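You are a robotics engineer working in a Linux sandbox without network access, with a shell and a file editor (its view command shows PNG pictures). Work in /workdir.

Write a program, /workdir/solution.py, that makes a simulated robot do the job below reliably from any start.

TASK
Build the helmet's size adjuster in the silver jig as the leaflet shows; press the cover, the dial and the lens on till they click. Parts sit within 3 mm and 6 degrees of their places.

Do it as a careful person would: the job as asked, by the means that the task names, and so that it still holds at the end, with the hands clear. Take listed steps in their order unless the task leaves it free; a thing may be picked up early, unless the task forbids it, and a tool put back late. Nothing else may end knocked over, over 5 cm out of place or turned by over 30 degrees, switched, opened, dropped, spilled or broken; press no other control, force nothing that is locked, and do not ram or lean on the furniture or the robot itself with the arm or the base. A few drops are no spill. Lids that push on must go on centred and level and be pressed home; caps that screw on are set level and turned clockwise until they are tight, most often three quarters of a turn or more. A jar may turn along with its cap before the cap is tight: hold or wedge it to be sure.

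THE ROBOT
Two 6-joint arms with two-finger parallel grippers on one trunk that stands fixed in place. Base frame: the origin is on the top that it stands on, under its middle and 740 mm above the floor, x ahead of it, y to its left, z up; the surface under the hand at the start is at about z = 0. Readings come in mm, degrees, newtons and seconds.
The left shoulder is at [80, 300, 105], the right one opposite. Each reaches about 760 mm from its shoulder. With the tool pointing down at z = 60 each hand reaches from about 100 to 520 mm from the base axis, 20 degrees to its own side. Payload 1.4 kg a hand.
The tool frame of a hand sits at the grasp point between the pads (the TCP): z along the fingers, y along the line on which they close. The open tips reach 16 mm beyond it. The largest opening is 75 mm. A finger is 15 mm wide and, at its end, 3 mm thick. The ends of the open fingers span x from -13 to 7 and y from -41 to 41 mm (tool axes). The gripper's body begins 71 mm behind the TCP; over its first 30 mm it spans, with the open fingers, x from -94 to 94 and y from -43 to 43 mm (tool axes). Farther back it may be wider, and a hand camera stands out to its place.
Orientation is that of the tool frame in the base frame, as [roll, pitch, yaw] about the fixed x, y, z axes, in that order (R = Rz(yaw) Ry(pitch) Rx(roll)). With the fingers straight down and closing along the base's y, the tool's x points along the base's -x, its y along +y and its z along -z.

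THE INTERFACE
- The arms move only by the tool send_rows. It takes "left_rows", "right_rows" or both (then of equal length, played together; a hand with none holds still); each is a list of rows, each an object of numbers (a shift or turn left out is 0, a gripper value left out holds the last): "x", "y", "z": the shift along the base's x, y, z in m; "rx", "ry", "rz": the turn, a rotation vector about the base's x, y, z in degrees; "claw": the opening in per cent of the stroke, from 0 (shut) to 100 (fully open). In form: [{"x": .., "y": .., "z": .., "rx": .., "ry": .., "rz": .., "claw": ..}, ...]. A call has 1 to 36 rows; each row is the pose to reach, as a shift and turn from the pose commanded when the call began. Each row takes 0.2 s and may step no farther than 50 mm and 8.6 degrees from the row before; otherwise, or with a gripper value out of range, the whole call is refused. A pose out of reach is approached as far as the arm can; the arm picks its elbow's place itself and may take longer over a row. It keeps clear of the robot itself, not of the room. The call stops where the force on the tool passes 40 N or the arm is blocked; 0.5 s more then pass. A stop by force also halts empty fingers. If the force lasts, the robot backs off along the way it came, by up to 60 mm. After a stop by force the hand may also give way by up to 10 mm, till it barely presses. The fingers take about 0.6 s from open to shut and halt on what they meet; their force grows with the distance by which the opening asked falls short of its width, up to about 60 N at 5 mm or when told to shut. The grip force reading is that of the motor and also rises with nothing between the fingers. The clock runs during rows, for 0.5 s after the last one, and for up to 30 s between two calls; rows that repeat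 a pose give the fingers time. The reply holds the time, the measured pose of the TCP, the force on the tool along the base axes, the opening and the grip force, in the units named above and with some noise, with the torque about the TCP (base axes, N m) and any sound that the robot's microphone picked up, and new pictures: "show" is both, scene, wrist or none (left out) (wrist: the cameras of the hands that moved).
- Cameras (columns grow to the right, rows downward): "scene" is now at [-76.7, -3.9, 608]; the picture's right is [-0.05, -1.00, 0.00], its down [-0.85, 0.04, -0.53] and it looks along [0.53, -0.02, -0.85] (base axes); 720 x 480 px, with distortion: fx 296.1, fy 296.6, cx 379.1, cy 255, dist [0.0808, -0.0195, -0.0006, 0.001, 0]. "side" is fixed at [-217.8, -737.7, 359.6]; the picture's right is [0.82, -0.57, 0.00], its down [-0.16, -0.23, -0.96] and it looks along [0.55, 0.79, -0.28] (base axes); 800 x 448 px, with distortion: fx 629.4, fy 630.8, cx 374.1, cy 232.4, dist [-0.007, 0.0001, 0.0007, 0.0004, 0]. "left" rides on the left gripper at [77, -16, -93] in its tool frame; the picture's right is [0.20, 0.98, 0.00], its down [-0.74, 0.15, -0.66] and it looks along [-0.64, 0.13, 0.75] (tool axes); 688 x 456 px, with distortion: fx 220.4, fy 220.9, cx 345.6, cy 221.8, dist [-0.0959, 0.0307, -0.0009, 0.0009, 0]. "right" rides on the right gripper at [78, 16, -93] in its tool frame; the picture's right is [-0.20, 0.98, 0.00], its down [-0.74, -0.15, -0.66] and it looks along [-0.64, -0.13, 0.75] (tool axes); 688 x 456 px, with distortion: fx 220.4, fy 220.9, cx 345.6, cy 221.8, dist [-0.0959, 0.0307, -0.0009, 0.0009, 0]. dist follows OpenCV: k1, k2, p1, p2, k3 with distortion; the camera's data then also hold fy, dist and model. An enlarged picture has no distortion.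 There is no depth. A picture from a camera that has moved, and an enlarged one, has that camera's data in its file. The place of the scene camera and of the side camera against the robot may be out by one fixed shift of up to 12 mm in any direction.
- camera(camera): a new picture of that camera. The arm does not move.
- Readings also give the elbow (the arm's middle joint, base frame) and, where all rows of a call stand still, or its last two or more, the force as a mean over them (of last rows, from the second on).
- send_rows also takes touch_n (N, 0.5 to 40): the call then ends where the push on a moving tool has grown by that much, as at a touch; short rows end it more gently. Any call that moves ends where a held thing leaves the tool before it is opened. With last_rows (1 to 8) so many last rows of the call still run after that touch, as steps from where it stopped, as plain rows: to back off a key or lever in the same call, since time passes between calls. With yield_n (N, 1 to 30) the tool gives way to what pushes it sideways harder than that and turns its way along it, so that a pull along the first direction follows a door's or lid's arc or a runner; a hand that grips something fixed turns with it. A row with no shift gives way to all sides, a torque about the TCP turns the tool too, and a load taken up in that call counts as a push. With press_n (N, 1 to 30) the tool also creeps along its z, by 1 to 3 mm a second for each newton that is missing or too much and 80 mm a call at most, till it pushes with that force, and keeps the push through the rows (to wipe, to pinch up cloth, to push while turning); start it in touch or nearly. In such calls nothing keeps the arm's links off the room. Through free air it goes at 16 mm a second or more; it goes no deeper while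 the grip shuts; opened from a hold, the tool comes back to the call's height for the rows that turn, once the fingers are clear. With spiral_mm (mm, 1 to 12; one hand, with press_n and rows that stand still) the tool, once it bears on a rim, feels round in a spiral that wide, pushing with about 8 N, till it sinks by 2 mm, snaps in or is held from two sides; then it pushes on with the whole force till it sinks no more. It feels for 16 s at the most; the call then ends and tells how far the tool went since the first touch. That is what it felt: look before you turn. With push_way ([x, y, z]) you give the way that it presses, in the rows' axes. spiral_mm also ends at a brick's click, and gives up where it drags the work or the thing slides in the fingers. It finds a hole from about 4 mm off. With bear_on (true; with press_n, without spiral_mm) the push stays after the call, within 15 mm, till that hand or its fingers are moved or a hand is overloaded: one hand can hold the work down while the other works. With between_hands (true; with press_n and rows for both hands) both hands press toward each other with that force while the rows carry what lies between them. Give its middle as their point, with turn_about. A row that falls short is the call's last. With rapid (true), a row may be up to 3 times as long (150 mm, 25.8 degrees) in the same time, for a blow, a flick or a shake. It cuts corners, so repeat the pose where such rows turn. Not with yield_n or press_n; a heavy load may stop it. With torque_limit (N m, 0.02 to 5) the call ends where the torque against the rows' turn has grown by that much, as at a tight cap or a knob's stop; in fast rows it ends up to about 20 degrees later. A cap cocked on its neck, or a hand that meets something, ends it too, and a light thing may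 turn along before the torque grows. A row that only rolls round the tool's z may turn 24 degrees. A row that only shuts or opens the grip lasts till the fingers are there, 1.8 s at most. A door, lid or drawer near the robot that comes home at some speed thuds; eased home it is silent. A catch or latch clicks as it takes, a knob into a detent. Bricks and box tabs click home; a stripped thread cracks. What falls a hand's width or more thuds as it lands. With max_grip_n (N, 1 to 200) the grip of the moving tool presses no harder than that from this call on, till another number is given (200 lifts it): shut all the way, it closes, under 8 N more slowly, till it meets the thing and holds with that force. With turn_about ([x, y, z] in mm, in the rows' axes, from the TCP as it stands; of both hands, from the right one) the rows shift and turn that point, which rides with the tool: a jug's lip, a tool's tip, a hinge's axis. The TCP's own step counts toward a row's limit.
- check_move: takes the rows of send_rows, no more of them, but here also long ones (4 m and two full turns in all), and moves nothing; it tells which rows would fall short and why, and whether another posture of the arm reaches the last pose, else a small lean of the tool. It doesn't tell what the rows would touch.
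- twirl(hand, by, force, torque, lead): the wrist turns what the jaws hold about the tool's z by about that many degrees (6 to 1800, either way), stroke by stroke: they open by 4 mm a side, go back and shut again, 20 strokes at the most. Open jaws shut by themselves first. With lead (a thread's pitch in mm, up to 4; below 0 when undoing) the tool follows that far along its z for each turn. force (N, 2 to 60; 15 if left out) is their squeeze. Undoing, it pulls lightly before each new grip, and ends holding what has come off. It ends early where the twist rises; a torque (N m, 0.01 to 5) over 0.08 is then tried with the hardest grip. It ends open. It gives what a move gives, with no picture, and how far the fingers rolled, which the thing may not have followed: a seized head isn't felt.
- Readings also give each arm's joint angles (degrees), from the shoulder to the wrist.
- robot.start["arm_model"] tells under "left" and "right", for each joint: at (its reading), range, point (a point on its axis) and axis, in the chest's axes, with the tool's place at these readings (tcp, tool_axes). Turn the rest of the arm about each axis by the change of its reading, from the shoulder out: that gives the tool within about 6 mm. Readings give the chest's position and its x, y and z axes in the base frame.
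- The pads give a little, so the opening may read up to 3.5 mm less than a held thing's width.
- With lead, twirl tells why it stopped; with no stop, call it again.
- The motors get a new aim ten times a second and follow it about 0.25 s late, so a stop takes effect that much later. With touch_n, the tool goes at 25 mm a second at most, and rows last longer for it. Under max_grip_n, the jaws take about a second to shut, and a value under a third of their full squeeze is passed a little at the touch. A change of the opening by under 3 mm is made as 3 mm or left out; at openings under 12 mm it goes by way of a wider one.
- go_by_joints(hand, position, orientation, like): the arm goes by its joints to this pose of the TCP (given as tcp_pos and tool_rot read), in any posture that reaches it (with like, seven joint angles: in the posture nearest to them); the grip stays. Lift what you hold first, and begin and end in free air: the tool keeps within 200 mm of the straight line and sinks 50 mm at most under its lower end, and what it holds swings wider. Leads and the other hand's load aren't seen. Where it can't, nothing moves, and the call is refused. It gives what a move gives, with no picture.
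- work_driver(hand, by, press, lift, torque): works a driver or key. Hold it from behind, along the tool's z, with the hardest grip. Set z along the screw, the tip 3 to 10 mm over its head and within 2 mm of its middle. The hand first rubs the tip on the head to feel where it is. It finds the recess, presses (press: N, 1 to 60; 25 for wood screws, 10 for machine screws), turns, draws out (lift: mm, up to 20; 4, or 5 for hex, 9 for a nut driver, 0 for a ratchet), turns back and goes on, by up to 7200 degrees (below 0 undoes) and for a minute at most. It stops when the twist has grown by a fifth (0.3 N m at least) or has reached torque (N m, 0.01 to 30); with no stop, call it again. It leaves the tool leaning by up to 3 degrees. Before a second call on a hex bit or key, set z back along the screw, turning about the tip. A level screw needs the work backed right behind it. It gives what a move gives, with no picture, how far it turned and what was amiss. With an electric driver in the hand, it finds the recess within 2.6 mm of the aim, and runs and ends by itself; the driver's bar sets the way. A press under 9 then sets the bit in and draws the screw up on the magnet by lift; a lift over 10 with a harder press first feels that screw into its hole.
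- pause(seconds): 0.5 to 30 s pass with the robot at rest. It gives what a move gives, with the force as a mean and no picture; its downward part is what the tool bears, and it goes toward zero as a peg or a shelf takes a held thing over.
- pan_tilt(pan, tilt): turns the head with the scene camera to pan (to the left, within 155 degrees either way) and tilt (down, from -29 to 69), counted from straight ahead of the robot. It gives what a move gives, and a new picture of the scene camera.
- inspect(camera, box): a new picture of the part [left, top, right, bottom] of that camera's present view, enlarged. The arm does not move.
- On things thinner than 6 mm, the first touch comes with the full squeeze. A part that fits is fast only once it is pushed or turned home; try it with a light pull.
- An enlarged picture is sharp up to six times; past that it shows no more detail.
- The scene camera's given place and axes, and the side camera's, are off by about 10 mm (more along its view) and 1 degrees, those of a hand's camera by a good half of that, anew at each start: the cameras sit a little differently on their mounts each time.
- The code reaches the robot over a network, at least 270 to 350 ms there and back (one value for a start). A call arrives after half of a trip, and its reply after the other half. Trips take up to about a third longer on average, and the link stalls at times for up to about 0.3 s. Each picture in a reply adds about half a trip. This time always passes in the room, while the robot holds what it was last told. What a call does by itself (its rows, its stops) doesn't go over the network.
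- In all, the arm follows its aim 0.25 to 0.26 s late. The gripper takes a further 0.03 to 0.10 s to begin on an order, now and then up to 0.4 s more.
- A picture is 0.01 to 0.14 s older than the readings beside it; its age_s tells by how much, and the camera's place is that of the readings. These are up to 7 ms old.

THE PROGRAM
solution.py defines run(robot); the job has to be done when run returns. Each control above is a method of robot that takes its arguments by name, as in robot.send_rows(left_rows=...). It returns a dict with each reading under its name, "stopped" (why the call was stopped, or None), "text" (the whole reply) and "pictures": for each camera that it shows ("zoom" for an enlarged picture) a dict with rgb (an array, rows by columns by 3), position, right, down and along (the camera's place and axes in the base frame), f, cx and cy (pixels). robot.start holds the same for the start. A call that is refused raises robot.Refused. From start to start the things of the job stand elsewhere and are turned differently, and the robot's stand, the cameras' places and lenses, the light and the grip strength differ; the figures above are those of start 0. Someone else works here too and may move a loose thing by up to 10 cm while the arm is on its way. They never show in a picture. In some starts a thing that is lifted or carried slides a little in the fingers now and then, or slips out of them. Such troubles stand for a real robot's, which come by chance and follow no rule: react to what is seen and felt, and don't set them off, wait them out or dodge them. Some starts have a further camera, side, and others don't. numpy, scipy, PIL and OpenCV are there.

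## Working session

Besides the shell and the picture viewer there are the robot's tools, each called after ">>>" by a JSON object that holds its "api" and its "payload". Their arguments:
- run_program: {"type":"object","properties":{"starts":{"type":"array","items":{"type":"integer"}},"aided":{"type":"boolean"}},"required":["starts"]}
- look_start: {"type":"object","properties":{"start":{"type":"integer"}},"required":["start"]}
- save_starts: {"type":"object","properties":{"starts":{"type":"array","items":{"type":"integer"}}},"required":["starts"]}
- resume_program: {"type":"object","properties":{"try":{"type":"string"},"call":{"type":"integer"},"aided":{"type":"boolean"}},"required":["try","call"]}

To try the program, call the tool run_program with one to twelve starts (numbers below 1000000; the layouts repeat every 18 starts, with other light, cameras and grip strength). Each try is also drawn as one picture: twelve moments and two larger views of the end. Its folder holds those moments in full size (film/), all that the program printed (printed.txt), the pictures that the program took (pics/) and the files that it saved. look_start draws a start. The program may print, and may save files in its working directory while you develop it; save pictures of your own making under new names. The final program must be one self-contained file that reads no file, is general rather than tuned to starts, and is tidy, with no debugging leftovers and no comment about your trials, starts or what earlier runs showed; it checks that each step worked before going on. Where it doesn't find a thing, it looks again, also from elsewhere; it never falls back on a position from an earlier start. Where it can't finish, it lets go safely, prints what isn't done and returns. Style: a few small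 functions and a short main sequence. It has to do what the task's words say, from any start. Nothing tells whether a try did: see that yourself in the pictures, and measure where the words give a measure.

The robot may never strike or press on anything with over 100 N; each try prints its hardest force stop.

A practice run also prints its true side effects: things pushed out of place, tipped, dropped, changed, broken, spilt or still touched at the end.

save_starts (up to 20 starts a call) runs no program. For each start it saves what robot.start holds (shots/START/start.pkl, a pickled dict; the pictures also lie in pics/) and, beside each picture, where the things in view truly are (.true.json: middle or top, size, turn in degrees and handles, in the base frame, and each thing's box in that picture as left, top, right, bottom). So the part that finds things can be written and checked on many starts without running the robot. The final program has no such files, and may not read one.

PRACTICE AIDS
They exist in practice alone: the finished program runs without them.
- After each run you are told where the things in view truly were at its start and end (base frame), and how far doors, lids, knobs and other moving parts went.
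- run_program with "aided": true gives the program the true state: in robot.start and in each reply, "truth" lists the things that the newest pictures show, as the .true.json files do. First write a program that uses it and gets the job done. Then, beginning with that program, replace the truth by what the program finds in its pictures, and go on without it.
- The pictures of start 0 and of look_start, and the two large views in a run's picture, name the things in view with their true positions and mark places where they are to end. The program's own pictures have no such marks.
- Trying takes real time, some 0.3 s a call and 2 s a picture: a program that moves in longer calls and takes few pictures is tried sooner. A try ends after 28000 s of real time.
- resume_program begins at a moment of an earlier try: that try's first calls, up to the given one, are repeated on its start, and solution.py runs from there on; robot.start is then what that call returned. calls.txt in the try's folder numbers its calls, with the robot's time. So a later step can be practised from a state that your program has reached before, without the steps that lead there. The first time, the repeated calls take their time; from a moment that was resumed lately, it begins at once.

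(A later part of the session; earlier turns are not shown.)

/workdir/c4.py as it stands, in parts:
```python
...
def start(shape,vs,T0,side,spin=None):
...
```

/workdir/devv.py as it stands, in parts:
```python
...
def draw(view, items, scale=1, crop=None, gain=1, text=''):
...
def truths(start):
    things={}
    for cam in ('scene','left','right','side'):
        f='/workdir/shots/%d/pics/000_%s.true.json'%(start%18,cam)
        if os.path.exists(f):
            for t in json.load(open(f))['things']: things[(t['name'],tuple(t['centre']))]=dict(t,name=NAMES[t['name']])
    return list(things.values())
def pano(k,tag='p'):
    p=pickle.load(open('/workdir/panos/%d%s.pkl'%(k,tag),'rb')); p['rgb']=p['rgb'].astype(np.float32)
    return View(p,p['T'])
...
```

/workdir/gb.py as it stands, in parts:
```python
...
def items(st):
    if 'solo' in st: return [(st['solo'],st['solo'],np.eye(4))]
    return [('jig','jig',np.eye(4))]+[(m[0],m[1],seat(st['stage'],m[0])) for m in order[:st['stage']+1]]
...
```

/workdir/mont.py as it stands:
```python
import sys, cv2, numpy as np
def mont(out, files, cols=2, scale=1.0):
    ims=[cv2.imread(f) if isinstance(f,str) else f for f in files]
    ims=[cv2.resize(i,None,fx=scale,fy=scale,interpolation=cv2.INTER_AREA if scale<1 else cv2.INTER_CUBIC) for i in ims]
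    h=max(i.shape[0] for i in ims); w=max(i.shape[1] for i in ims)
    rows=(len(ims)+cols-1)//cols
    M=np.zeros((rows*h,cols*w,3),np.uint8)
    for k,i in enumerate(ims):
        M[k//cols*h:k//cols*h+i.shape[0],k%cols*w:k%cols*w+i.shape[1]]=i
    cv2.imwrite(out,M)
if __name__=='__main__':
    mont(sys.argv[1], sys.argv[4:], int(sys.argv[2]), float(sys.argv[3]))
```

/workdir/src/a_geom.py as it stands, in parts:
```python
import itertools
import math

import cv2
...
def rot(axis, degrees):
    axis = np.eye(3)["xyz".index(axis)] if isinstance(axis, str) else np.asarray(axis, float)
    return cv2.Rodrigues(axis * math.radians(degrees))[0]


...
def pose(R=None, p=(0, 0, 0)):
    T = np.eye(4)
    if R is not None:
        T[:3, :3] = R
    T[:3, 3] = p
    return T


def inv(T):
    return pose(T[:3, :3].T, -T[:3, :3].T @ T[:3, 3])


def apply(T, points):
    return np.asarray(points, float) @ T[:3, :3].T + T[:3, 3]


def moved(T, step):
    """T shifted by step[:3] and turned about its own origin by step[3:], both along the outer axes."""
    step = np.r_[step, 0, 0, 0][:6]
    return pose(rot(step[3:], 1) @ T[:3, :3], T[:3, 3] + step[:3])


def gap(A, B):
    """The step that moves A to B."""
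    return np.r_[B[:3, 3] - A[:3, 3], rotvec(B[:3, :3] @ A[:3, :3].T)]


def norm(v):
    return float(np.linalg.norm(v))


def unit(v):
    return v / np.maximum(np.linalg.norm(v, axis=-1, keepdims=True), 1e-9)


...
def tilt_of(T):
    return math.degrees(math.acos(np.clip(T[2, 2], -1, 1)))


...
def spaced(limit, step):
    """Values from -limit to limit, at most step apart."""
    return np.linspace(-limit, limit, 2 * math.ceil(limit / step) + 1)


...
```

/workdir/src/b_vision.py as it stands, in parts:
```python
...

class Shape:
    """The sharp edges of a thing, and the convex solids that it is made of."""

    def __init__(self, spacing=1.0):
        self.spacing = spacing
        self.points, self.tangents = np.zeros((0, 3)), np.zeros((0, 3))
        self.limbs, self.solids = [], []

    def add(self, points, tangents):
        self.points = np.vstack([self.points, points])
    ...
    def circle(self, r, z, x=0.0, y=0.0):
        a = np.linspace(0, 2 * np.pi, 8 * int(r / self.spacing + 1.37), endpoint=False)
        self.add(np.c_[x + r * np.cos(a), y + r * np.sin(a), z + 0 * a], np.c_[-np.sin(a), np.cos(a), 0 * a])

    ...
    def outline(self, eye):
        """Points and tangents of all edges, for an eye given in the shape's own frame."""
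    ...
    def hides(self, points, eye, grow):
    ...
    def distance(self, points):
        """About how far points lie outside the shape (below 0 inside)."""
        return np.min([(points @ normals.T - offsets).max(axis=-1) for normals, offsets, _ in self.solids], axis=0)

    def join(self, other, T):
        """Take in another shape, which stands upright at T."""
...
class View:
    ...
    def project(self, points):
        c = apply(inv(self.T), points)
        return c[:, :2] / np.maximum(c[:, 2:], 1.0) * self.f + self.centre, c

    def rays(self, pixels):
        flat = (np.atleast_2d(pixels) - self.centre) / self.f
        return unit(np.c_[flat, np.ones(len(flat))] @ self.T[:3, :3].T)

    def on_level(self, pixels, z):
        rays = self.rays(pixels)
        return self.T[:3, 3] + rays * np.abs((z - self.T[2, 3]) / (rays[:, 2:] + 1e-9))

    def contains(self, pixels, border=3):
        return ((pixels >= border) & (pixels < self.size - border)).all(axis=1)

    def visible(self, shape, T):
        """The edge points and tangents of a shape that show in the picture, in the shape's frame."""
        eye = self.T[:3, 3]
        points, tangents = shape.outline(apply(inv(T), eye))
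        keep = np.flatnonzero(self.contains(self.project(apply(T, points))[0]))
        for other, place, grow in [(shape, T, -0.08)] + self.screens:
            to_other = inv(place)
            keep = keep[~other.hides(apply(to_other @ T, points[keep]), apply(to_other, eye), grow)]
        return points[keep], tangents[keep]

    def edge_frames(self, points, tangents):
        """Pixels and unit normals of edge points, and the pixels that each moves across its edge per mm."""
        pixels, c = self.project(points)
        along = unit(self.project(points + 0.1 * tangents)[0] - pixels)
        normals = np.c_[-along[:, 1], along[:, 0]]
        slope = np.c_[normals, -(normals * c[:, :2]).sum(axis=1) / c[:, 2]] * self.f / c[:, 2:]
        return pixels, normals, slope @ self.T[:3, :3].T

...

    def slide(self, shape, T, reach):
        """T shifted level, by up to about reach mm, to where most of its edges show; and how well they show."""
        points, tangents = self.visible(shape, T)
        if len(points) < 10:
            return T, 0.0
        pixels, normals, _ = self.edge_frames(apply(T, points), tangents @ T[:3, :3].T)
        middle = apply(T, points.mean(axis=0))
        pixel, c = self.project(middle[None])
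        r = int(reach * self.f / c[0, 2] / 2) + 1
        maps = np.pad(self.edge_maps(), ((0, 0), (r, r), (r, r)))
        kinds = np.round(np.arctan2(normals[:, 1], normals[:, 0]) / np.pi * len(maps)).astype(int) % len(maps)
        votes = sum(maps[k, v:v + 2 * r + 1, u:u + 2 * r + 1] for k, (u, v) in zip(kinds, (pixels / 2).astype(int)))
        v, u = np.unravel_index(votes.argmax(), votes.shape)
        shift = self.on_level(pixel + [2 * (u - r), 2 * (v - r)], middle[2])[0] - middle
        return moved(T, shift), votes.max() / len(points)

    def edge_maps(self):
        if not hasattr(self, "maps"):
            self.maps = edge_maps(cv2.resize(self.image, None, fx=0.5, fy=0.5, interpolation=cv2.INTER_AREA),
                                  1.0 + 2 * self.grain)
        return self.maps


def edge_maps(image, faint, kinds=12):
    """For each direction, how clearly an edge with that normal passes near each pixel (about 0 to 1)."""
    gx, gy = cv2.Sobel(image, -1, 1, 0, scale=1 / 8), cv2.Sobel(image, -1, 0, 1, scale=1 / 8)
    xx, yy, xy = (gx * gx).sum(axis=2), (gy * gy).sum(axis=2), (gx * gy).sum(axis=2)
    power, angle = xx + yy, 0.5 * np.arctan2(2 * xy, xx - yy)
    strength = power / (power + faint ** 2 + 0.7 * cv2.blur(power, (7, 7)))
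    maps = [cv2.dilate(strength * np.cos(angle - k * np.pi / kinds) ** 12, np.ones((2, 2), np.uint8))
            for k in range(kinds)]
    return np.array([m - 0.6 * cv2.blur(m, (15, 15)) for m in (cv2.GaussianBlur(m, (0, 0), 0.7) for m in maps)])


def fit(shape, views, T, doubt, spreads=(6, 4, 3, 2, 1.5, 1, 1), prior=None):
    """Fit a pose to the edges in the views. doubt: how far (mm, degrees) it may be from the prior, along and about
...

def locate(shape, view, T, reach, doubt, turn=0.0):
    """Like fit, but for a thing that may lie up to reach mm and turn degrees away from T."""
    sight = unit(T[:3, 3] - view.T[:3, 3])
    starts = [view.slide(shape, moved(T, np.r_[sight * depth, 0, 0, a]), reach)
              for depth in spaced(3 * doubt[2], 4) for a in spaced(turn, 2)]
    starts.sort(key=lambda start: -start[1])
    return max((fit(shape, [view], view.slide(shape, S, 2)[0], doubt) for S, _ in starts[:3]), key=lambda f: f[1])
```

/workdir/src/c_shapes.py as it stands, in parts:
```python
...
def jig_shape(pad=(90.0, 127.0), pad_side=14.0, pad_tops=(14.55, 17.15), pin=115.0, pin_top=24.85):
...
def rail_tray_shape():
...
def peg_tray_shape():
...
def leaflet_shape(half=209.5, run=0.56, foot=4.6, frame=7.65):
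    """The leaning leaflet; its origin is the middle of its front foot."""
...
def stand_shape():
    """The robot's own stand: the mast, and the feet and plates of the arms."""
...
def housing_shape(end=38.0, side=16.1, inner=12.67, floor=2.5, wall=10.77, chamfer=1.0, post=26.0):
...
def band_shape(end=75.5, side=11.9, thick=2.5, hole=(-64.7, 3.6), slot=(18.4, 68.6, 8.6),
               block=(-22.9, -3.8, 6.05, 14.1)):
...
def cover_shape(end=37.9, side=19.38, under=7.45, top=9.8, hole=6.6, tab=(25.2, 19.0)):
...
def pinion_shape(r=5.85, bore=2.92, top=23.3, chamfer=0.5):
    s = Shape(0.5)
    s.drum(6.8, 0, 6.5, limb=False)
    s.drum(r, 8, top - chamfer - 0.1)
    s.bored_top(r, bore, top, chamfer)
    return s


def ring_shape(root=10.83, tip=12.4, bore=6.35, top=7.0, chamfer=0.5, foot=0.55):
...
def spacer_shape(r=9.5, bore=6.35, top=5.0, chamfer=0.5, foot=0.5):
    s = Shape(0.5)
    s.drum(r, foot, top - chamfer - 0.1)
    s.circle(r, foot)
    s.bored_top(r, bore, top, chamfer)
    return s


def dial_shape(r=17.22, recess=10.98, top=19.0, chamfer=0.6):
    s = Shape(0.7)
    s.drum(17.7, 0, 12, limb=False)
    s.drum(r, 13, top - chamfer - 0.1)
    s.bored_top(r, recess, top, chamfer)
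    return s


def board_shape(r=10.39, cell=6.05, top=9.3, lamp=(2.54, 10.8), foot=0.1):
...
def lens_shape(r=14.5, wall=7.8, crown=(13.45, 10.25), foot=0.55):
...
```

View /workdir/v/a.png

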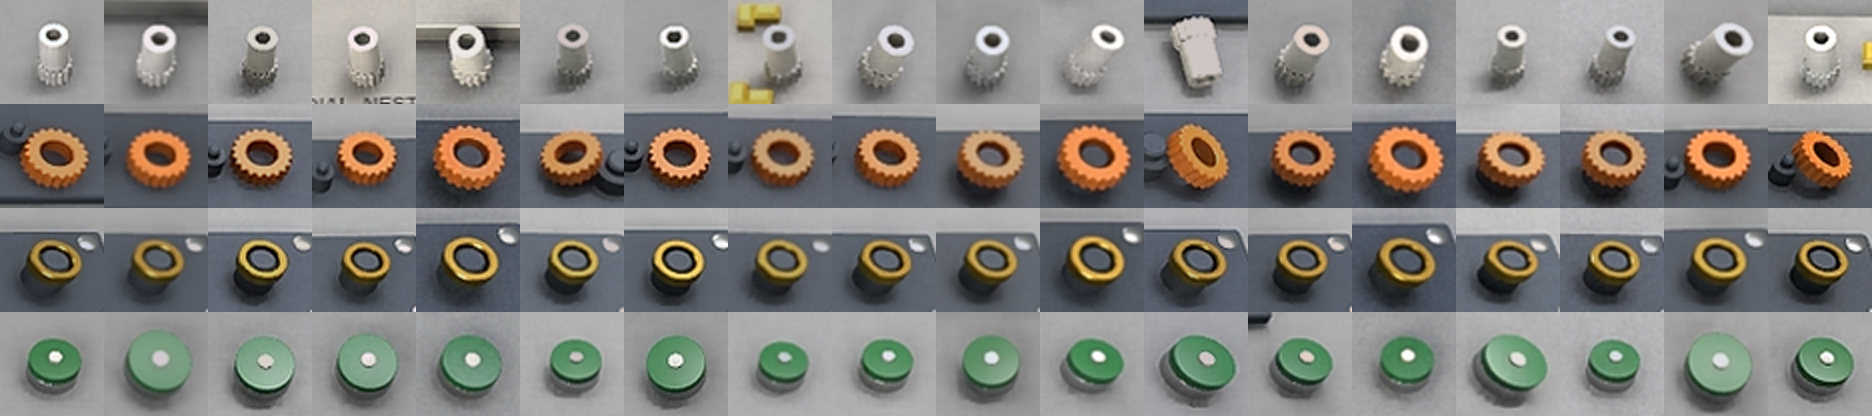

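```bash
cd /workdir && python - <<'E'
s=open('src/b_vision.py').read()
old=s[s.index('    def visible(self, shape, T):'):s.index('    def edge_frames')]
new='''    def visible(self, shape, T, most=10000):
        """The edge points and tangents of a shape that show in the picture, in the shape's frame."""
        eye = self.T[:3, 3]
        points, tangents = shape.outline(apply(inv(T), eye))
        keep = np.flatnonzero(self.contains(self.project(apply(T, points))[0]))
        keep = keep[::len(keep) // most + 1]
        for other, place, grow in [(shape, T, -0.08)] + self.screens:
            to_other = inv(place)
            keep = keep[~other.hides(apply(to_other @ T, points[keep]), apply(to_other, eye), grow)]
        return points[keep], tangents[keep]

'''
s=s.replace(old,new)
old=s[s.index('    def slide(self, shape, T, reach):'):s.index('def edge_maps(image')]
new='''    def slide(self, shape, T, reach):
        """T shifted level, by up to about reach mm, to where most of its edges show; and how well they show."""
        points, tangents = self.visible(shape, T, 400)
        if len(points) < 10:
            return T, 0.0
        pixels, normals, _ = self.edge_frames(apply(T, points), tangents @ T[:3, :3].T)
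        middle = apply(T, points.mean(axis=0))
        pixel, c = self.project(middle[None])
        r = min(int(reach * self.f / c[0, 2] / 2) + 1, MAP_BORDER)
        kinds = np.round(np.arctan2(normals[:, 1], normals[:, 0]) / np.pi * len(self.maps)).astype(int) % len(self.maps)
        votes = np.zeros((2 * r + 1, 2 * r + 1), np.float32)
        for k, (u, v) in zip(kinds, (pixels / 2).astype(int) + MAP_BORDER - r):
            votes += self.maps[k, v:v + 2 * r + 1, u:u + 2 * r + 1]
        v, u = np.unravel_index(votes.argmax(), votes.shape)
        shift = self.on_level(pixel + [2 * (u - r), 2 * (v - r)], middle[2])[0] - middle
        return moved(T, shift), votes.max() / len(points)

    @functools.cached_property
    def maps(self):
        maps = edge_maps(cv2.resize(self.image, None, fx=0.5, fy=0.5, interpolation=cv2.INTER_AREA), 1 + 2 * self.grain)
        return np.pad(maps, ((0, 0), (MAP_BORDER, MAP_BORDER), (MAP_BORDER, MAP_BORDER)))


'''
s=s.replace(old,new)
s=s.replace('''class Shape:
''','''MAP_BORDER = 100


class Shape:
''',1)
old=s[s.index('def locate('):]
new='''def locate(shape, view, T, reach, doubt, turn=0.0):
    """Like fit, but for a thing that may lie up to reach mm and turn degrees away from T."""
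    sight = unit(T[:3, 3] - view.T[:3, 3])
    starts = [view.slide(shape, moved(T, np.r_[sight * depth, 0, 0, a]), reach)
              for depth in spaced(3 * doubt[2], norm(T[:3, 3] - view.T[:3, 3]) / 120 + 3)
              for a in spaced(turn, min(2, 200 / np.abs(shape.points).max()))]
    starts.sort(key=lambda start: -start[1])
    return max((fit(shape, [view], view.slide(shape, S, 2)[0], doubt) for S, _ in starts[:3]), key=lambda f: f[1])
'''
s=s.replace(old,new)
open('src/b_vision.py','w').write(s)
s=open('src/a_geom.py').read()
s=s.replace('import itertools\nimport math\n','import functools\nimport itertools\nimport math\nfrom dataclasses import dataclass\n')
open('src/a_geom.py','w').write(s)
E
cat > src/e_find.py <<'E'


# ---------------------------------------------------------------- finding things in a picture of the bench

LEVEL = (np.eye(3),)
LEANING = LEVEL + tuple(rot(rot("z", a)[0], 22) for a in range(0, 360, 45))
PROPPED = (tuple(rot("y", pitch) for pitch in (0, 6, -6, 12, -12, 17, -17))
           + tuple(rot("y", pitch) @ rot("x", roll) for pitch in (0, 8, -8) for roll in (22, -22, 48, -48)))
TOPPLED = LEVEL + tuple(rot("z", a) @ rot("y", 92) for a in range(0, 360, 15))


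@dataclass(eq=False)
class Thing:
    name: str
    shape: Shape
    colour: tuple = None  # least and greatest hue, saturation and brightness, against the bench top
    edge: float = 0.0     # it shows a straight edge at least this long (0: it is round)
    rests: tuple = LEVEL  # the ways in which it may lie
    pose: np.ndarray = None


class Search:
    """Finds things in a view, one after the other; the edges of those found no longer count for the rest."""

    def __init__(self, view):
        self.view, self.masks = view, []
        self.claimed = np.zeros(view.rgb.shape[:2], np.uint8)
        grid = np.mgrid[:view.size[0]:12, :view.size[1]:12].reshape(2, -1).T
        bench = grid[self.in_range(view.on_level(grid, 0))]
        white = np.median(view.rgb[bench[:, 1], bench[:, 0]], axis=0)
        self.hsv = cv2.cvtColor(cv2.GaussianBlur(np.float32(view.rgb / white), (0, 0), 1), cv2.COLOR_RGB2HSV)
        self.scale = view.f / np.median(view.project(view.on_level(bench, 0))[1][:, 2])
        grey = np.uint8(np.clip(view.rgb.mean(axis=2) / white.mean() * 160, 0, 255))
        self.segments = cv2.createLineSegmentDetector(cv2.LSD_REFINE_STD, 0.8, 0.6, 0.8).detect(grey)[0]

    def in_range(self, points):
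        inside = (points[:, 0] > -30) & (points[:, 0] < 720) & (np.abs(points[:, 1]) < 620)
        for thing in self.masks:
            to_thing = inv(thing.pose)
            inside &= ~thing.shape.hides(apply(to_thing, points + (0, 0, 6)), apply(to_thing, self.view.T[:3, 3]), 0)
        return inside

    def at(self, image, pixels):
        u, v = np.clip(pixels, 0, self.view.size - 1).astype(int).T
        return image[v, u]

    def claim(self, thing):
        points = apply(thing.pose, self.view.visible(thing.shape, thing.pose)[0])
        for pixel in self.view.project(points)[0].astype(int):
            cv2.circle(self.claimed, pixel, 3, 1, -1)
        rows, columns = np.nonzero(self.claimed)
        self.view.maps[:, rows // 2 + MAP_BORDER, columns // 2 + MAP_BORDER] = 0

    def likeness(self, thing):
        """For each pixel, the share of its surroundings that has the thing's colour, or else has edges."""
        if thing.colour is None:
            image = cv2.resize(self.view.maps.max(axis=0)[MAP_BORDER:-MAP_BORDER, MAP_BORDER:-MAP_BORDER],
                               self.view.size)
        else:
            hue, low, high = self.hsv[..., 0], *np.reshape(thing.colour, (3, 2)).T
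            image = ((hue - low[0]) % 360 <= high[0] - low[0]) & cv2.inRange(self.hsv[..., 1:], low[1:], high[1:]) > 0
        return cv2.GaussianBlur(np.float32(image), (0, 0), 6 * self.scale)

    def spot_guesses(self, thing, likeness):
        spots = likeness - cv2.blur(likeness, (int(60 * self.scale),) * 2)
        peaks = np.argwhere((spots == cv2.dilate(spots, np.ones((15, 15), np.uint8))) & (spots > 0.04))[:, ::-1]
        peaks = peaks[self.in_range(self.view.on_level(peaks, 5))]
        for pixel in peaks[np.argsort(-self.at(spots, peaks))[:8 if thing.colour else 50]]:
            for R in thing.rests:
                yield pixel, R

    def edge_guesses(self, thing):
        for ends in np.reshape(self.segments, (-1, 2, 2)):
            a, b = self.view.on_level(ends, 5)
            if norm(a - b) < thing.edge or not self.in_range((a + b)[None] / 2)[0]:
                continue
            if self.at(self.claimed, np.linspace(*ends, 10)).mean() > 0.7:
                continue
            nx, ny, nz = np.cross(*self.view.rays(ends))
            for R, sense in itertools.product(thing.rests, (-1, 1)):
                swing = math.acos(np.clip(-nz * R[2, 0] / R[0, 0] / math.hypot(nx, ny), -1, 1))
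                yield ends.mean(axis=0), rot("z", math.degrees(math.atan2(ny, nx) + sense * swing)) @ R

    def set_down(self, T, supports):
        """T moved along the line of sight till it rests on the first of the supports that is in the way."""
        sight = T[:3, 3] - self.view.T[:3, 3]
        steps = np.outer(np.arange(20, 0, -0.5), sight / sight[2])
        foot = self.view.on_level(self.view.project(T[None, :3, 3])[0], 0)
        for step in steps:
            if any(thing.shape.distance(apply(inv(thing.pose), foot + step)) < 0.1 for thing in supports):
                return moved(T, step)
        return T

    def find(self, thing, supports=()):
        """The most likely pose of a thing, and how well it fits the picture (0 to 1)."""
        view, shape, likeness = self.view, thing.shape, self.likeness(thing)
        middle = shape.points.mean(axis=0)

        def tint(T):
            return min(1, self.at(likeness, view.project(apply(T, middle[None]))[0])[0] / 0.15) if thing.colour else 1

        rough, corners = [], shape.corners()
        for pixel, R in self.edge_guesses(thing) if thing.edge else self.spot_guesses(thing, likeness):
            height = (R @ middle)[2] - (corners @ R[2]).min()
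            T = pose(R, view.on_level(pixel, height)[0] - R @ middle)
            T, votes = view.slide(shape, T, np.abs(corners).max() - thing.edge / 2 + 5 if thing.edge else 10)
            rough.append((votes * tint(T), T))
        best, tried = (None, 0.0), []
        for _, T in sorted(rough, key=lambda guess: -guess[0]):
            if len(tried) < 12 and all(norm(gap(T, other)) > 4 for other in tried):
                tried.append(T)
                tilt, rise = (5, 8) if thing.rests is PROPPED else (0.3, 0.5) if tilt_of(T) < 1 else (8, 2)
                T = view.slide(shape, T if thing.edge else self.set_down(T, supports), 6)[0]
                T, share = fit(shape, [view], T, (4, 4, rise, tilt, tilt, 5), (4, 3, 2, 1.5, 1, 1))
                pixels = view.project(apply(T, view.visible(shape, T)[0]))[0]
                share *= tint(T) * (1 - 0.6 * self.at(self.claimed, pixels).sum() / max(len(pixels), 1))
                share *= 1 if tilt_of(T) < 20 and thing.edge or tilt_of(T) < 2 else 0.93
                best = max(best, (T, share), key=lambda found: found[1])
        return best
E
cat > t3.py <<'E'
from devv import *
def things():
    return [Thing('leaflet',leaflet_shape(),edge=150),Thing('jig',jig_shape(),edge=100),Thing('rail',rail_tray_shape(),(200,228,.11,.3,.35,.85),60),Thing('peg',peg_tray_shape(),(200,228,.11,.3,.2,.85),60),
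    Thing('housing',housing_shape(),(0,360,0,.15,0,.56),25),Thing('band',band_shape(),None,40,PROPPED),Thing('band',band_shape(),None,40,PROPPED),
    Thing('cover',cover_shape(),(190,210,.22,1,.4,2),25),Thing('ring',ring_shape(),(14,35,.35,1,.4,2),0,LEANING),Thing('spacer',spacer_shape(),(33,52,.35,1,.3,1.5),0,LEANING),
    Thing('dial',dial_shape(),(262,292,.14,1,.3,2)),Thing('board',board_shape(),(115,155,.13,1,.3,2)),Thing('lens',lens_shape(),(345,372,.4,1,.4,2)),Thing('pinion',pinion_shape(),None,0,TOPPLED)]
tag=sys.argv[1]
for k in map(int,sys.argv[2:]):
    t0=time.time(); v=pano(k,tag); st=Thing('stand',stand_shape(),pose=np.eye(4))
    T,sh=locate(st.shape,v,np.eye(4),50,(12,12,10,.7,.7,1),2); v.T=inv(T)@v.T
    S=Search(v); S.masks.append(st); S.claim(st); tr=truths(k); out=['%d reg%.2f'%(k,sh)]; sup=[]; items=[]; ts=[]
    for th in things():
        t1=time.time(); P,sh=S.find(th,sup); ts.append(time.time()-t1)
        if P is None: out.append(th.name+' NONE'); continue
        th.pose=P; S.claim(th); items.append((th.shape,P))
        if th.name=='leaflet': S.masks.append(th)
        if th.name in('jig','rail','peg'): sup.append(th)
        c=apply(P,(th.shape.corners().min(0)+th.shape.corners().max(0))/2)
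        tt=[t for t in tr if t['name']==th.name]
        if tt:
            t=min(tt,key=lambda t:norm(c-t['centre'])); e=norm((c-t['centre'])[:2]); dz=c[2]-t['centre'][2]; dt=tilt_of(P)-t['tilt']
            out.append('%s %.2f'%(th.name[:4],sh)+(' [e%.0f z%.0f t%.0f/%d]'%(e,dz,tilt_of(P),t['tilt']) if e>5 or abs(dz)>3 or abs(dt)>4 else ''))
        else: out.append('%s %.2f'%(th.name[:4],sh))
    print(' '.join(out),'%.0fs'%(time.time()-t0), np.round(ts,1) if k==0 else '',flush=True)
    cv2.imwrite('v/f%d.jpg'%k,draw(v,items))
E
export OMP_NUM_THREADS=1 OPENBLAS_NUM_THREADS=1; (python t3.py p 0 1 2 3 4 5 6 7 8 > v/o1 2>&1 & python t3.py p 9 10 11 12 13 14 15 16 17 > v/o2 2>&1; wait); cat v/o1 v/o2
```

```text
0 reg0.91 leaf 0.92 [e310 z-1 t0/0] jig 0.47 rail 0.76 peg 0.78 hous 0.49 band 0.70 band 0.66 [e353 z19 t48/0] cove 0.74 ring 0.83 spac 0.71 dial 0.87 boar 0.93 lens 0.76 pini 0.86 [e225 z-3 t103/0] 19s [0.4 0.9 0.8 0.7 1.1 5.5 5.1 0.7 0.3 0.5 0.1 0.1 0.2 1.9]
1 reg0.92 leaf 0.87 jig 0.78 rail 0.77 peg 0.78 hous 0.78 band 0.82 band 0.79 cove 0.78 ring 0.80 spac 0.69 dial 0.89 boar 0.78 lens 0.77 pini 0.75 [e557 z-5 t89/0] 15s 
2 reg0.90 leaf 0.85 jig 0.80 rail 0.52 peg 0.81 hous 0.60 band 0.71 [e7 z-7 t1/0] band 0.67 [e222 z14 t53/0] cove 0.43 [e695 z-0 t0/0] ring 0.87 spac 0.74 dial 0.86 boar 0.70 lens 0.74 pini 0.77 [e740 z-3 t89/0] 14s 
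3 reg0.91 leaf 0.85 [e1 z-4 t1/0] jig 0.79 rail 0.69 peg 0.79 hous 0.66 band 0.66 [e3 z-5 t2/2] band 0.65 [e249 z20 t53/0] cove 0.84 ring 0.73 spac 0.71 dial 0.88 boar 0.71 lens 0.78 pini 0.75 [e520 z-16 t89/0] 15s 
4 reg0.91 leaf 0.84 [e2 z-4 t1/0] jig 0.78 rail 0.65 peg 0.72 hous 0.61 band 0.62 [e500 z12 t48/2] band 0.61 cove 0.83 ring 0.78 spac 0.71 dial 0.84 boar 0.85 lens 0.76 pini 0.74 [e667 z-6 t87/0] 15s 
5 reg0.91 leaf 0.84 jig 0.80 rail 0.71 peg 0.81 hous 0.64 band 0.71 [e3 z6 t1/0] band 0.67 [e156 z9 t53/0] cove 0.82 ring 0.66 spac 0.73 dial 0.84 boar 0.81 lens 0.75 pini 0.73 [e570 z-4 t93/0] 16s 
6 reg0.91 leaf 0.84 jig 0.78 rail 0.70 peg 0.84 hous 0.31 [e320 z-1 t0/0] band 0.63 [e436 z10 t43/14] band 0.60 [e801 z-2 t47/14] cove 0.72 ring 0.87 spac 0.71 dial 0.81 boar 0.75 lens 0.72 pini 0.77 [e184 z-4 t92/0] 19s 
7 reg0.91 leaf 0.86 jig 0.80 rail 0.69 peg 0.77 hous 0.70 band 0.67 [e5 z-7 t6/4] band 0.63 [e321 z2 t44/3] cove 0.72 ring 0.84 spac 0.69 dial 0.80 boar 0.89 lens 0.78 pini 0.72 [e717 z-19 t95/0] 17s 
8 reg0.91 leaf 0.88 jig 0.80 rail 0.66 peg 0.80 hous 0.70 band 0.63 [e269 z1 t52/7] band 0.63 [e411 z9 t42/7] cove 0.92 ring 0.85 spac 0.70 dial 0.88 boar 0.89 lens 0.76 pini 0.75 [e825 z-5 t89/0] 14s 
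9 reg0.91 leaf 0.86 jig 0.81 rail 0.73 peg 0.76 hous 0.68 band 0.64 [e113 z4 t54/10] band 0.57 [e8 z-9 t5/8] cove 0.82 ring 0.74 spac 0.70 dial 0.82 boar 0.72 lens 0.74 pini 0.73 [e648 z-6 t92/0] 16s 
10 reg0.92 leaf 0.84 jig 0.77 rail 0.66 peg 0.71 hous 0.63 band 0.83 band 0.63 [e368 z9 t50/12] cove 0.95 ring 0.75 spac 0.70 dial 0.83 boar 0.89 lens 0.71 pini 0.73 [e346 z-5 t89/0] 17s 
11 reg0.90 leaf 0.84 jig 0.82 rail 0.77 peg 0.74 hous 0.75 band 0.73 [e2 z4 t3/0] band 0.72 [e4 z-9 t8/5] cove 0.35 [e23 z-0 t0/0] ring 0.68 spac 0.74 dial 0.83 boar 0.87 lens 0.78 pini 0.78 [e960 z-1 t88/95] 14s 
12 reg0.91 leaf 0.85 jig 0.80 rail 0.75 peg 0.78 hous 0.60 band 0.67 [e143 z19 t53/0] band 0.66 cove 0.76 ring 0.70 spac 0.72 dial 0.87 boar 0.81 lens 0.78 pini 0.73 [e778 z-8 t91/0] 14s 
13 reg0.90 leaf 0.85 jig 0.75 rail 0.75 peg 0.71 hous 0.69 band 0.63 [e517 z8 t48/0] band 0.60 [e309 z17 t44/0] cove 0.88 ring 0.75 spac 0.69 dial 0.60 boar 0.87 lens 0.73 pini 0.76 [e196 z-8 t96/0] 16s 
14 reg0.90 leaf 0.97 [e436 z-1 t0/0] jig 0.80 rail 0.70 peg 0.05 hous 0.65 band 0.60 [e318 z9 t47/5] band 0.60 [e398 z0 t48/5] cove 0.76 ring NONE spac 0.46 [e417 z-12 t48/0] dial 0.84 boar 0.82 lens 0.45 [e512 z-1 t0/0] pini 0.86 [e237 z-1 t110/0] 21s 
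15 reg0.90 leaf 0.85 jig 0.81 rail 0.75 peg 0.77 hous 0.65 band 0.76 [e3 z-4 t10/7] band 0.69 [e59 z2 t52/17] cove 0.93 ring 0.73 spac 0.72 dial 0.85 boar 0.91 lens 0.78 pini 0.74 [e396 z-7 t89/0] 14s 
16 reg0.90 leaf 0.91 [e403 z-1 t0/0] jig 0.75 rail 0.71 peg 0.77 hous 0.68 band 0.64 [e235 z8 t46/7] band 0.63 [e134 z11 t48/7] cove 0.59 [e478 z0 t1/0] ring 0.77 spac 0.70 dial 0.85 boar 0.71 lens 0.75 pini 0.89 [e579 z-5 t89/0] 23s 
17 reg0.90 leaf 0.84 jig 0.78 rail 0.74 peg 0.78 hous 0.69 band 0.65 [e387 z17 t43/0] band 0.62 [e333 z15 t46/0] cove 0.58 ring 0.68 spac 0.73 dial 0.90 boar 0.82 lens 0.73 pini 0.73 [e626 z-18 t94/0] 15s 
```

```bash
cd /workdir && python mont.py v/a.png 2 0.5 v/f{0,6,8,11,14,16}.jpg
```

```text
(no output)
```

View /workdir/v/a.png

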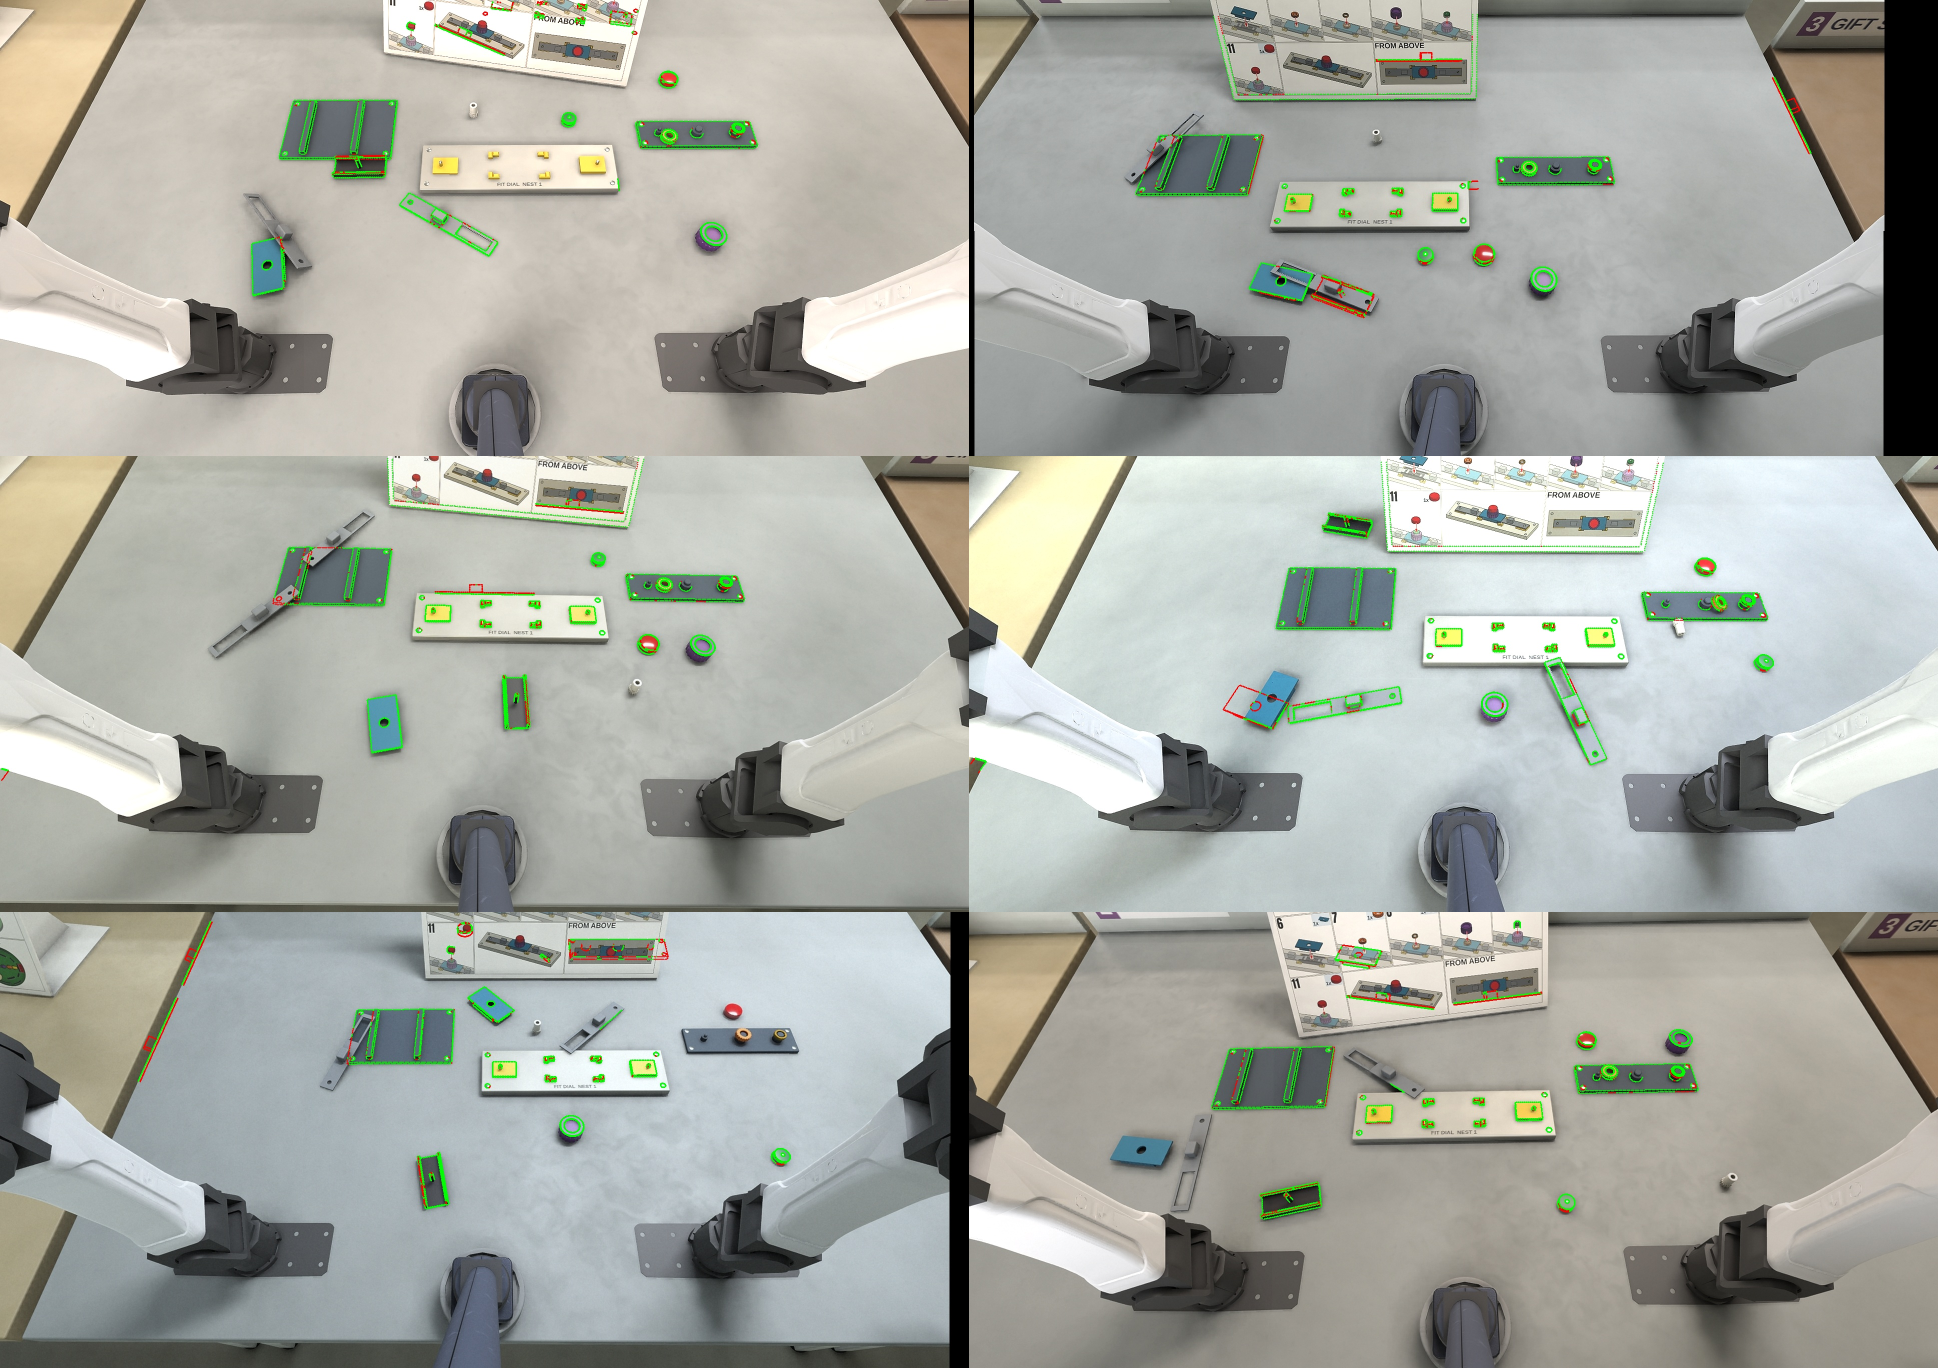

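```bash
cd /workdir && python - <<'E'
s=open('src/b_vision.py').read()
old=s[s.index('    def slide(self, shape, T, reach):'):s.index('    @functools.cached_property')]
new='''    def slide(self, shape, T, reach):
        """T shifted level, by up to about reach mm, to where most of its edges show; and the evidence for it."""
        points, tangents = self.visible(shape, T, 500)
        if len(points) < 10:
            return T, 0.0
        pixels, normals, _ = self.edge_frames(apply(T, points), tangents @ T[:3, :3].T)
        middle = apply(T, points.mean(axis=0))
        pixel, c = self.project(middle[None])
        r = min(int(reach * self.f / c[0, 2] / 2) + 1, MAP_BORDER)
        kinds = np.round(np.arctan2(normals[:, 1], normals[:, 0]) / np.pi * len(self.maps)).astype(int) % len(self.maps)
        distinct = np.unique((pixels // 4) @ (1e2, 1e6) + kinds, return_index=True)[1]
        votes = np.full((2 * r + 1, 2 * r + 1), -0.12 * len(distinct), np.float32)
        for k, (u, v) in zip(kinds[distinct], (pixels[distinct] / 2).astype(int) + MAP_BORDER - r):
            votes += self.maps[k, v:v + 2 * r + 1, u:u + 2 * r + 1]
        v, u = np.unravel_index(votes.argmax(), votes.shape)
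        shift = self.on_level(pixel + [2 * (u - r), 2 * (v - r)], middle[2])[0] - middle
        return moved(T, shift), votes.max() / math.sqrt(len(distinct))

'''
open('src/b_vision.py','w').write(s.replace(old,new))
s=open('src/e_find.py').read()
old=s[s.index('    def find(self'):]
new='''    def find(self, thing, supports=()):
        """The most likely pose of a thing, and the share of its edges that the picture confirms."""
        view, shape, likeness = self.view, thing.shape, self.likeness(thing)
        middle, corners = shape.points.mean(axis=0), shape.corners()

        def weighed(T, reach):
            T, evidence = view.slide(shape, T, reach)
            centre = apply(T, middle[None])
            tint = min(1, self.at(likeness, view.project(centre)[0])[0] / 0.15) if thing.colour else 1
            return evidence * tint * self.in_range(centre)[0] * (1 if tilt_of(T) < 18 else 0.9), T

        rough = []
        for pixel, R in self.edge_guesses(thing) if thing.edge else self.spot_guesses(thing, likeness):
            T = pose(R, view.on_level(pixel, (R @ middle)[2] - (corners @ R[2]).min())[0] - R @ middle)
            rough.append(weighed(T, np.abs(corners).max() - thing.edge / 2 + 5 if thing.edge else 14))
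        fits, tried = [(0.0, None, 0.0)], []
        for _, T in sorted(rough, key=lambda guess: -guess[0]):
            if len(tried) < 12 and all(norm(gap(T, other)) > 4 for other in tried):
                tried.append(T)
                tilt, rise = (5, 8) if thing.rests is PROPPED else (0.3, 0.5) if tilt_of(T) < 1 else (8, 2)
                T = view.slide(shape, T if thing.edge else self.set_down(T, supports), 6)[0]
                T, share = fit(shape, [view], T, (4, 4, rise, tilt, tilt, 5), (4, 3, 2, 1.5, 1, 1))
                fits.append((weighed(T, 0)[0] * share, T, share))
        self.fits = sorted(fits, key=lambda found: -found[0])
        return max(fits, key=lambda found: found[0])[1:]
'''
s=s.replace(old,new).replace('''LEANING =''','''TURNED = tuple(rot("z", a) for a in range(0, 180, 9))
LEANING =''')
open('src/e_find.py','w').write(s)
s=open('t3.py').read()
s=s.replace("(0,360,0,.15,0,.56),25)","(0,360,0,.15,0,.56),0,TURNED)").replace("(190,210,.22,1,.4,2),25)","(190,210,.22,1,.4,2),0,TURNED)")
s=s.replace("        th.pose=P;","        far=[f[0] for f in S.fits if f[1] is not None and norm(f[1][:2,3]-P[:2,3])>25]+[0]; q='/%.1f/%.1f'%(S.fits[0][0],far[0])\n        th.pose=P;").replace("'%s %.2f'%(th.name[:4],sh)","'%s %.2f%s'%(th.name[:3],sh,q)")
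open('t3.py','w').write(s)
E
cat > par.sh <<'E'
export OMP_NUM_THREADS=1 OPENBLAS_NUM_THREADS=1; (python "$@" 0 1 2 3 4 5 6 7 8 > v/o1 2>&1 & python "$@" 9 10 11 12 13 14 15 16 17 > v/o2 2>&1; wait); cat v/o1 v/o2
E
bash par.sh t3.py p | sed 's/ 0\./ ./g'
```

```text
0 reg0.91 lea .83/5.2/1.0 jig .77/3.7/0.2 rai .76/3.8/0.5 peg .78/4.1/0.0 hou .62/1.0/0.2 ban .70/2.7/2.0 [e2 z4 t1/0] ban .68/2.1/2.0 [e146 z7 t53/0] cov .74/3.3/0.4 rin .86/0.6/0.0 spa .77/2.0/0.0 dia .87/3.7/0.0 boa .93/3.4/0.0 len .76/2.7/0.0 pin .74/1.7/1.3 18s [0.5 1.2 .9 .7 .9 4.6 4.6 .5 .4 .6 .1 .1 .1 1.8]
1 reg0.92 lea .87/5.4/0.8 jig .78/3.7/0.1 rai .77/4.0/0.5 peg .78/4.4/0.0 hou .78/2.8/0.8 ban .82/3.8/3.4 ban .79/3.4/0.0 cov .78/2.9/0.0 rin .78/0.4/0.0 spa .76/1.8/0.0 dia .89/3.5/0.0 boa .78/2.8/0.0 len .77/2.8/0.0 pin .73/1.8/0.8 17s 
2 reg0.90 lea .85/5.4/0.8 jig .80/3.9/0.1 rai .75/1.9/0.5 peg .81/4.9/0.0 hou .60/2.2/0.1 ban .77/2.2/2.1 [e7 z-7 t1/0] ban .70/2.1/1.9 [e341 z14 t54/0] cov .43/0.8/0.2 rin .87/0.6/0.0 spa .81/2.0/0.0 dia .86/3.6/0.0 boa .70/2.4/0.0 len .74/2.8/0.0 pin .67/1.3/1.1 16s 
3 reg0.91 lea .85/5.4/0.9 [e1 z-4 t1/0] jig .79/3.5/0.1 rai .69/3.0/0.3 peg .79/4.4/0.0 hou .66/2.4/0.6 ban .68/2.4/2.3 [e3 z-5 t2/2] ban .68/2.3/2.0 [e2 z-4 t1/0] cov .89/3.6/0.1 rin .82/0.3/0.0 spa .79/1.9/0.0 dia .88/3.4/0.0 boa .71/2.3/0.0 len .78/2.8/0.0 pin .67/1.3/0.7 15s 
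4 reg0.91 lea .84/5.7/3.0 [e2 z-4 t1/0] jig .78/3.8/0.1 rai .64/2.6/0.4 peg .72/3.4/0.2 hou .44/0.6/0.4 [e9 z-0 t0/0] ban .67/2.4/2.2 [e2 z-4 t6/6] ban .60/2.2/2.1 [e4 z-8 t4/2] cov .83/4.1/0.1 rin .71/0.5/0.0 [e2 z2 t38/0] spa .78/2.2/0.0 dia .84/3.7/0.0 boa .85/3.2/0.0 len .75/2.9/0.0 pin .73/1.4/0.7 16s 
5 reg0.91 lea .84/4.9/0.8 jig .80/3.7/0.2 rai .71/3.2/0.4 peg .81/4.7/0.0 hou .50/1.5/0.7 ban .71/3.2/0.0 [e3 z6 t1/0] ban .70/2.0/1.9 [e134 z18 t53/0] cov .82/3.7/0.0 rin .81/0.5/0.0 spa .81/1.9/0.0 dia .84/3.0/0.0 boa .81/2.8/0.0 len .75/2.7/0.0 pin .87/1.3/1.3 [e180 z-6 t107/0] 16s 
6 reg0.91 lea .84/5.5/0.9 jig .78/3.6/0.1 rai .70/3.1/0.5 peg .84/4.9/0.0 hou .39/0.9/0.8 [e147 z-1 t0/0] ban .72/3.1/2.2 [e6 z-11 t15/14] ban .65/2.2/2.2 [e787 z9 t47/14] cov .72/2.4/0.0 rin .88/0.6/-0.0 spa .79/2.0/0.0 dia .81/3.2/0.0 boa .75/2.7/0.0 len .73/2.7/0.0 pin .91/1.2/1.1 [e314 z-4 t93/0] 19s 
7 reg0.91 lea .86/5.5/0.8 jig .80/3.6/0.1 rai .69/2.8/0.4 peg .77/4.6/0.2 hou .58/2.0/0.7 ban .67/2.6/1.9 [e5 z-7 t6/4] ban .70/1.9/1.9 [e191 z5 t53/3] cov .44/0.6/0.2 [e10 z-0 t0/0] rin .84/0.6/0.0 spa .76/1.9/0.1 dia .80/3.3/0.0 boa .89/3.4/0.0 len .78/3.0/0.0 pin .83/1.1/1.1 [e162 z-24 t121/0] 19s 
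8 reg0.91 lea .88/5.3/0.8 jig .80/3.7/0.0 rai .66/2.7/0.3 peg .80/4.6/0.0 hou .70/2.4/0.5 ban .65/2.1/1.9 ban .65/1.9/1.8 [e313 z10 t52/7] cov .58/1.0/0.9 [e13 z-0 t0/0] rin .86/0.6/0.0 spa .77/1.8/0.0 dia .88/3.1/0.0 boa .89/3.4/0.0 len .76/2.8/0.0 pin .67/1.6/1.0 16s 
9 reg0.91 lea .86/5.4/0.8 jig .81/3.8/0.1 rai .73/3.5/0.5 peg .76/4.1/0.0 hou .68/2.0/0.2 ban .69/1.7/1.7 [e124 z5 t54/10] ban .61/1.6/0.9 [e8 z-9 t5/8] cov .82/3.9/0.1 rin .84/0.6/0.0 spa .76/1.9/0.0 dia .82/3.2/0.0 boa .72/2.5/0.0 len .74/2.8/0.0 pin .69/1.7/1.1 17s 
10 reg0.92 lea .84/6.0/3.1 jig .77/3.6/0.1 rai .66/2.9/0.5 peg .71/3.4/0.0 hou .63/2.3/0.6 ban .84/3.4/0.0 ban .75/1.5/1.5 [e109 z-3 t61/12] cov .74/1.9/0.4 [e5 z-0 t0/0] rin .82/0.4/0.0 spa .76/2.3/0.0 dia .83/3.9/0.0 boa .89/3.4/0.0 len .71/2.8/0.0 pin .67/1.6/1.4 19s 
11 reg0.90 lea .84/5.7/0.8 jig .82/4.2/0.1 rai .77/4.1/0.5 peg .74/4.0/0.0 hou .75/2.3/0.4 ban .72/3.1/2.5 ban .72/3.0/2.2 [e4 z-9 t8/5] cov .86/4.4/0.3 rin .74/0.4/0.0 spa .81/2.0/0.0 dia .83/3.5/0.0 boa .87/3.4/0.0 len .78/2.9/0.0 pin .85/1.5/0.8 [e959 z-1 t88/95] 15s 
12 reg0.91 lea .85/5.0/0.6 jig .80/3.7/0.1 rai .75/4.0/0.6 peg .78/4.3/0.0 hou .60/2.1/0.6 ban .66/2.6/2.0 ban .75/2.2/2.0 [e11 z14 t2/0] cov .76/3.0/0.0 rin .82/0.5/0.0 spa .79/2.0/0.0 dia .87/3.3/0.0 boa .81/2.9/0.0 len .78/3.0/0.0 pin .67/1.5/1.3 16s 
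13 reg0.90 lea .85/5.7/2.9 jig .75/3.7/0.2 rai .75/3.9/0.5 peg .71/3.5/0.0 hou .70/2.5/0.1 ban .68/2.5/2.0 ban .64/2.2/2.0 [e315 z7 t44/0] cov .88/4.5/0.2 rin .82/0.4/0.0 spa .76/2.0/-0.1 dia .60/1.5/0.0 boa .87/3.2/0.0 len .73/2.8/0.0 pin .74/2.3/0.6 17s 
14 reg0.90 lea .85/4.8/1.2 jig .80/3.6/0.1 rai .70/3.4/0.3 peg .80/4.6/0.0 hou .65/1.8/0.1 ban .72/2.5/2.2 ban .64/2.2/2.1 [e316 z10 t47/5] cov .76/3.0/0.0 rin .81/0.7/0.0 [e5 z3 t2/0] spa .81/2.0/0.0 dia .84/3.0/0.0 boa .82/2.9/0.0 len .76/2.9/0.0 pin .67/1.2/1.2 17s 
15 reg0.90 lea .85/4.8/1.4 jig .81/3.6/0.1 rai .75/3.8/0.5 peg .77/4.1/0.0 hou .65/2.3/0.6 ban .76/3.1/1.3 [e2 z-4 t8/7] ban .72/2.0/1.6 [e51 z-0 t52/17] cov .93/4.6/0.2 rin .85/0.4/0.0 spa .80/2.0/0.0 dia .85/3.1/0.0 boa .91/3.3/0.0 len .78/3.0/0.0 pin .65/1.0/1.0 13s 
16 reg0.90 lea .84/5.6/2.1 [e2 z-5 t1/0] jig .75/3.7/0.0 rai .71/3.7/0.5 peg .77/4.3/0.3 hou .68/2.5/0.6 ban .79/3.5/2.4 ban .70/2.4/1.4 [e7 z-13 t6/7] cov .77/3.6/0.1 rin .82/0.5/0.0 spa .76/2.1/-0.2 dia .85/3.3/0.0 boa .71/2.4/0.0 len .75/2.7/0.0 pin .71/1.9/1.4 17s 
17 reg0.90 lea .84/5.4/0.8 jig .78/3.9/0.1 rai .74/4.0/0.6 peg .78/4.5/0.1 hou .69/2.2/1.1 ban .73/3.0/2.3 [e3 z-4 t11/10] ban .62/2.3/2.0 cov .58/1.3/0.1 rin .75/0.6/0.0 spa .81/2.0/0.1 dia .90/3.5/0.0 boa .82/2.8/0.0 len .73/2.8/0.0 pin .64/1.2/1.1 17s 
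```

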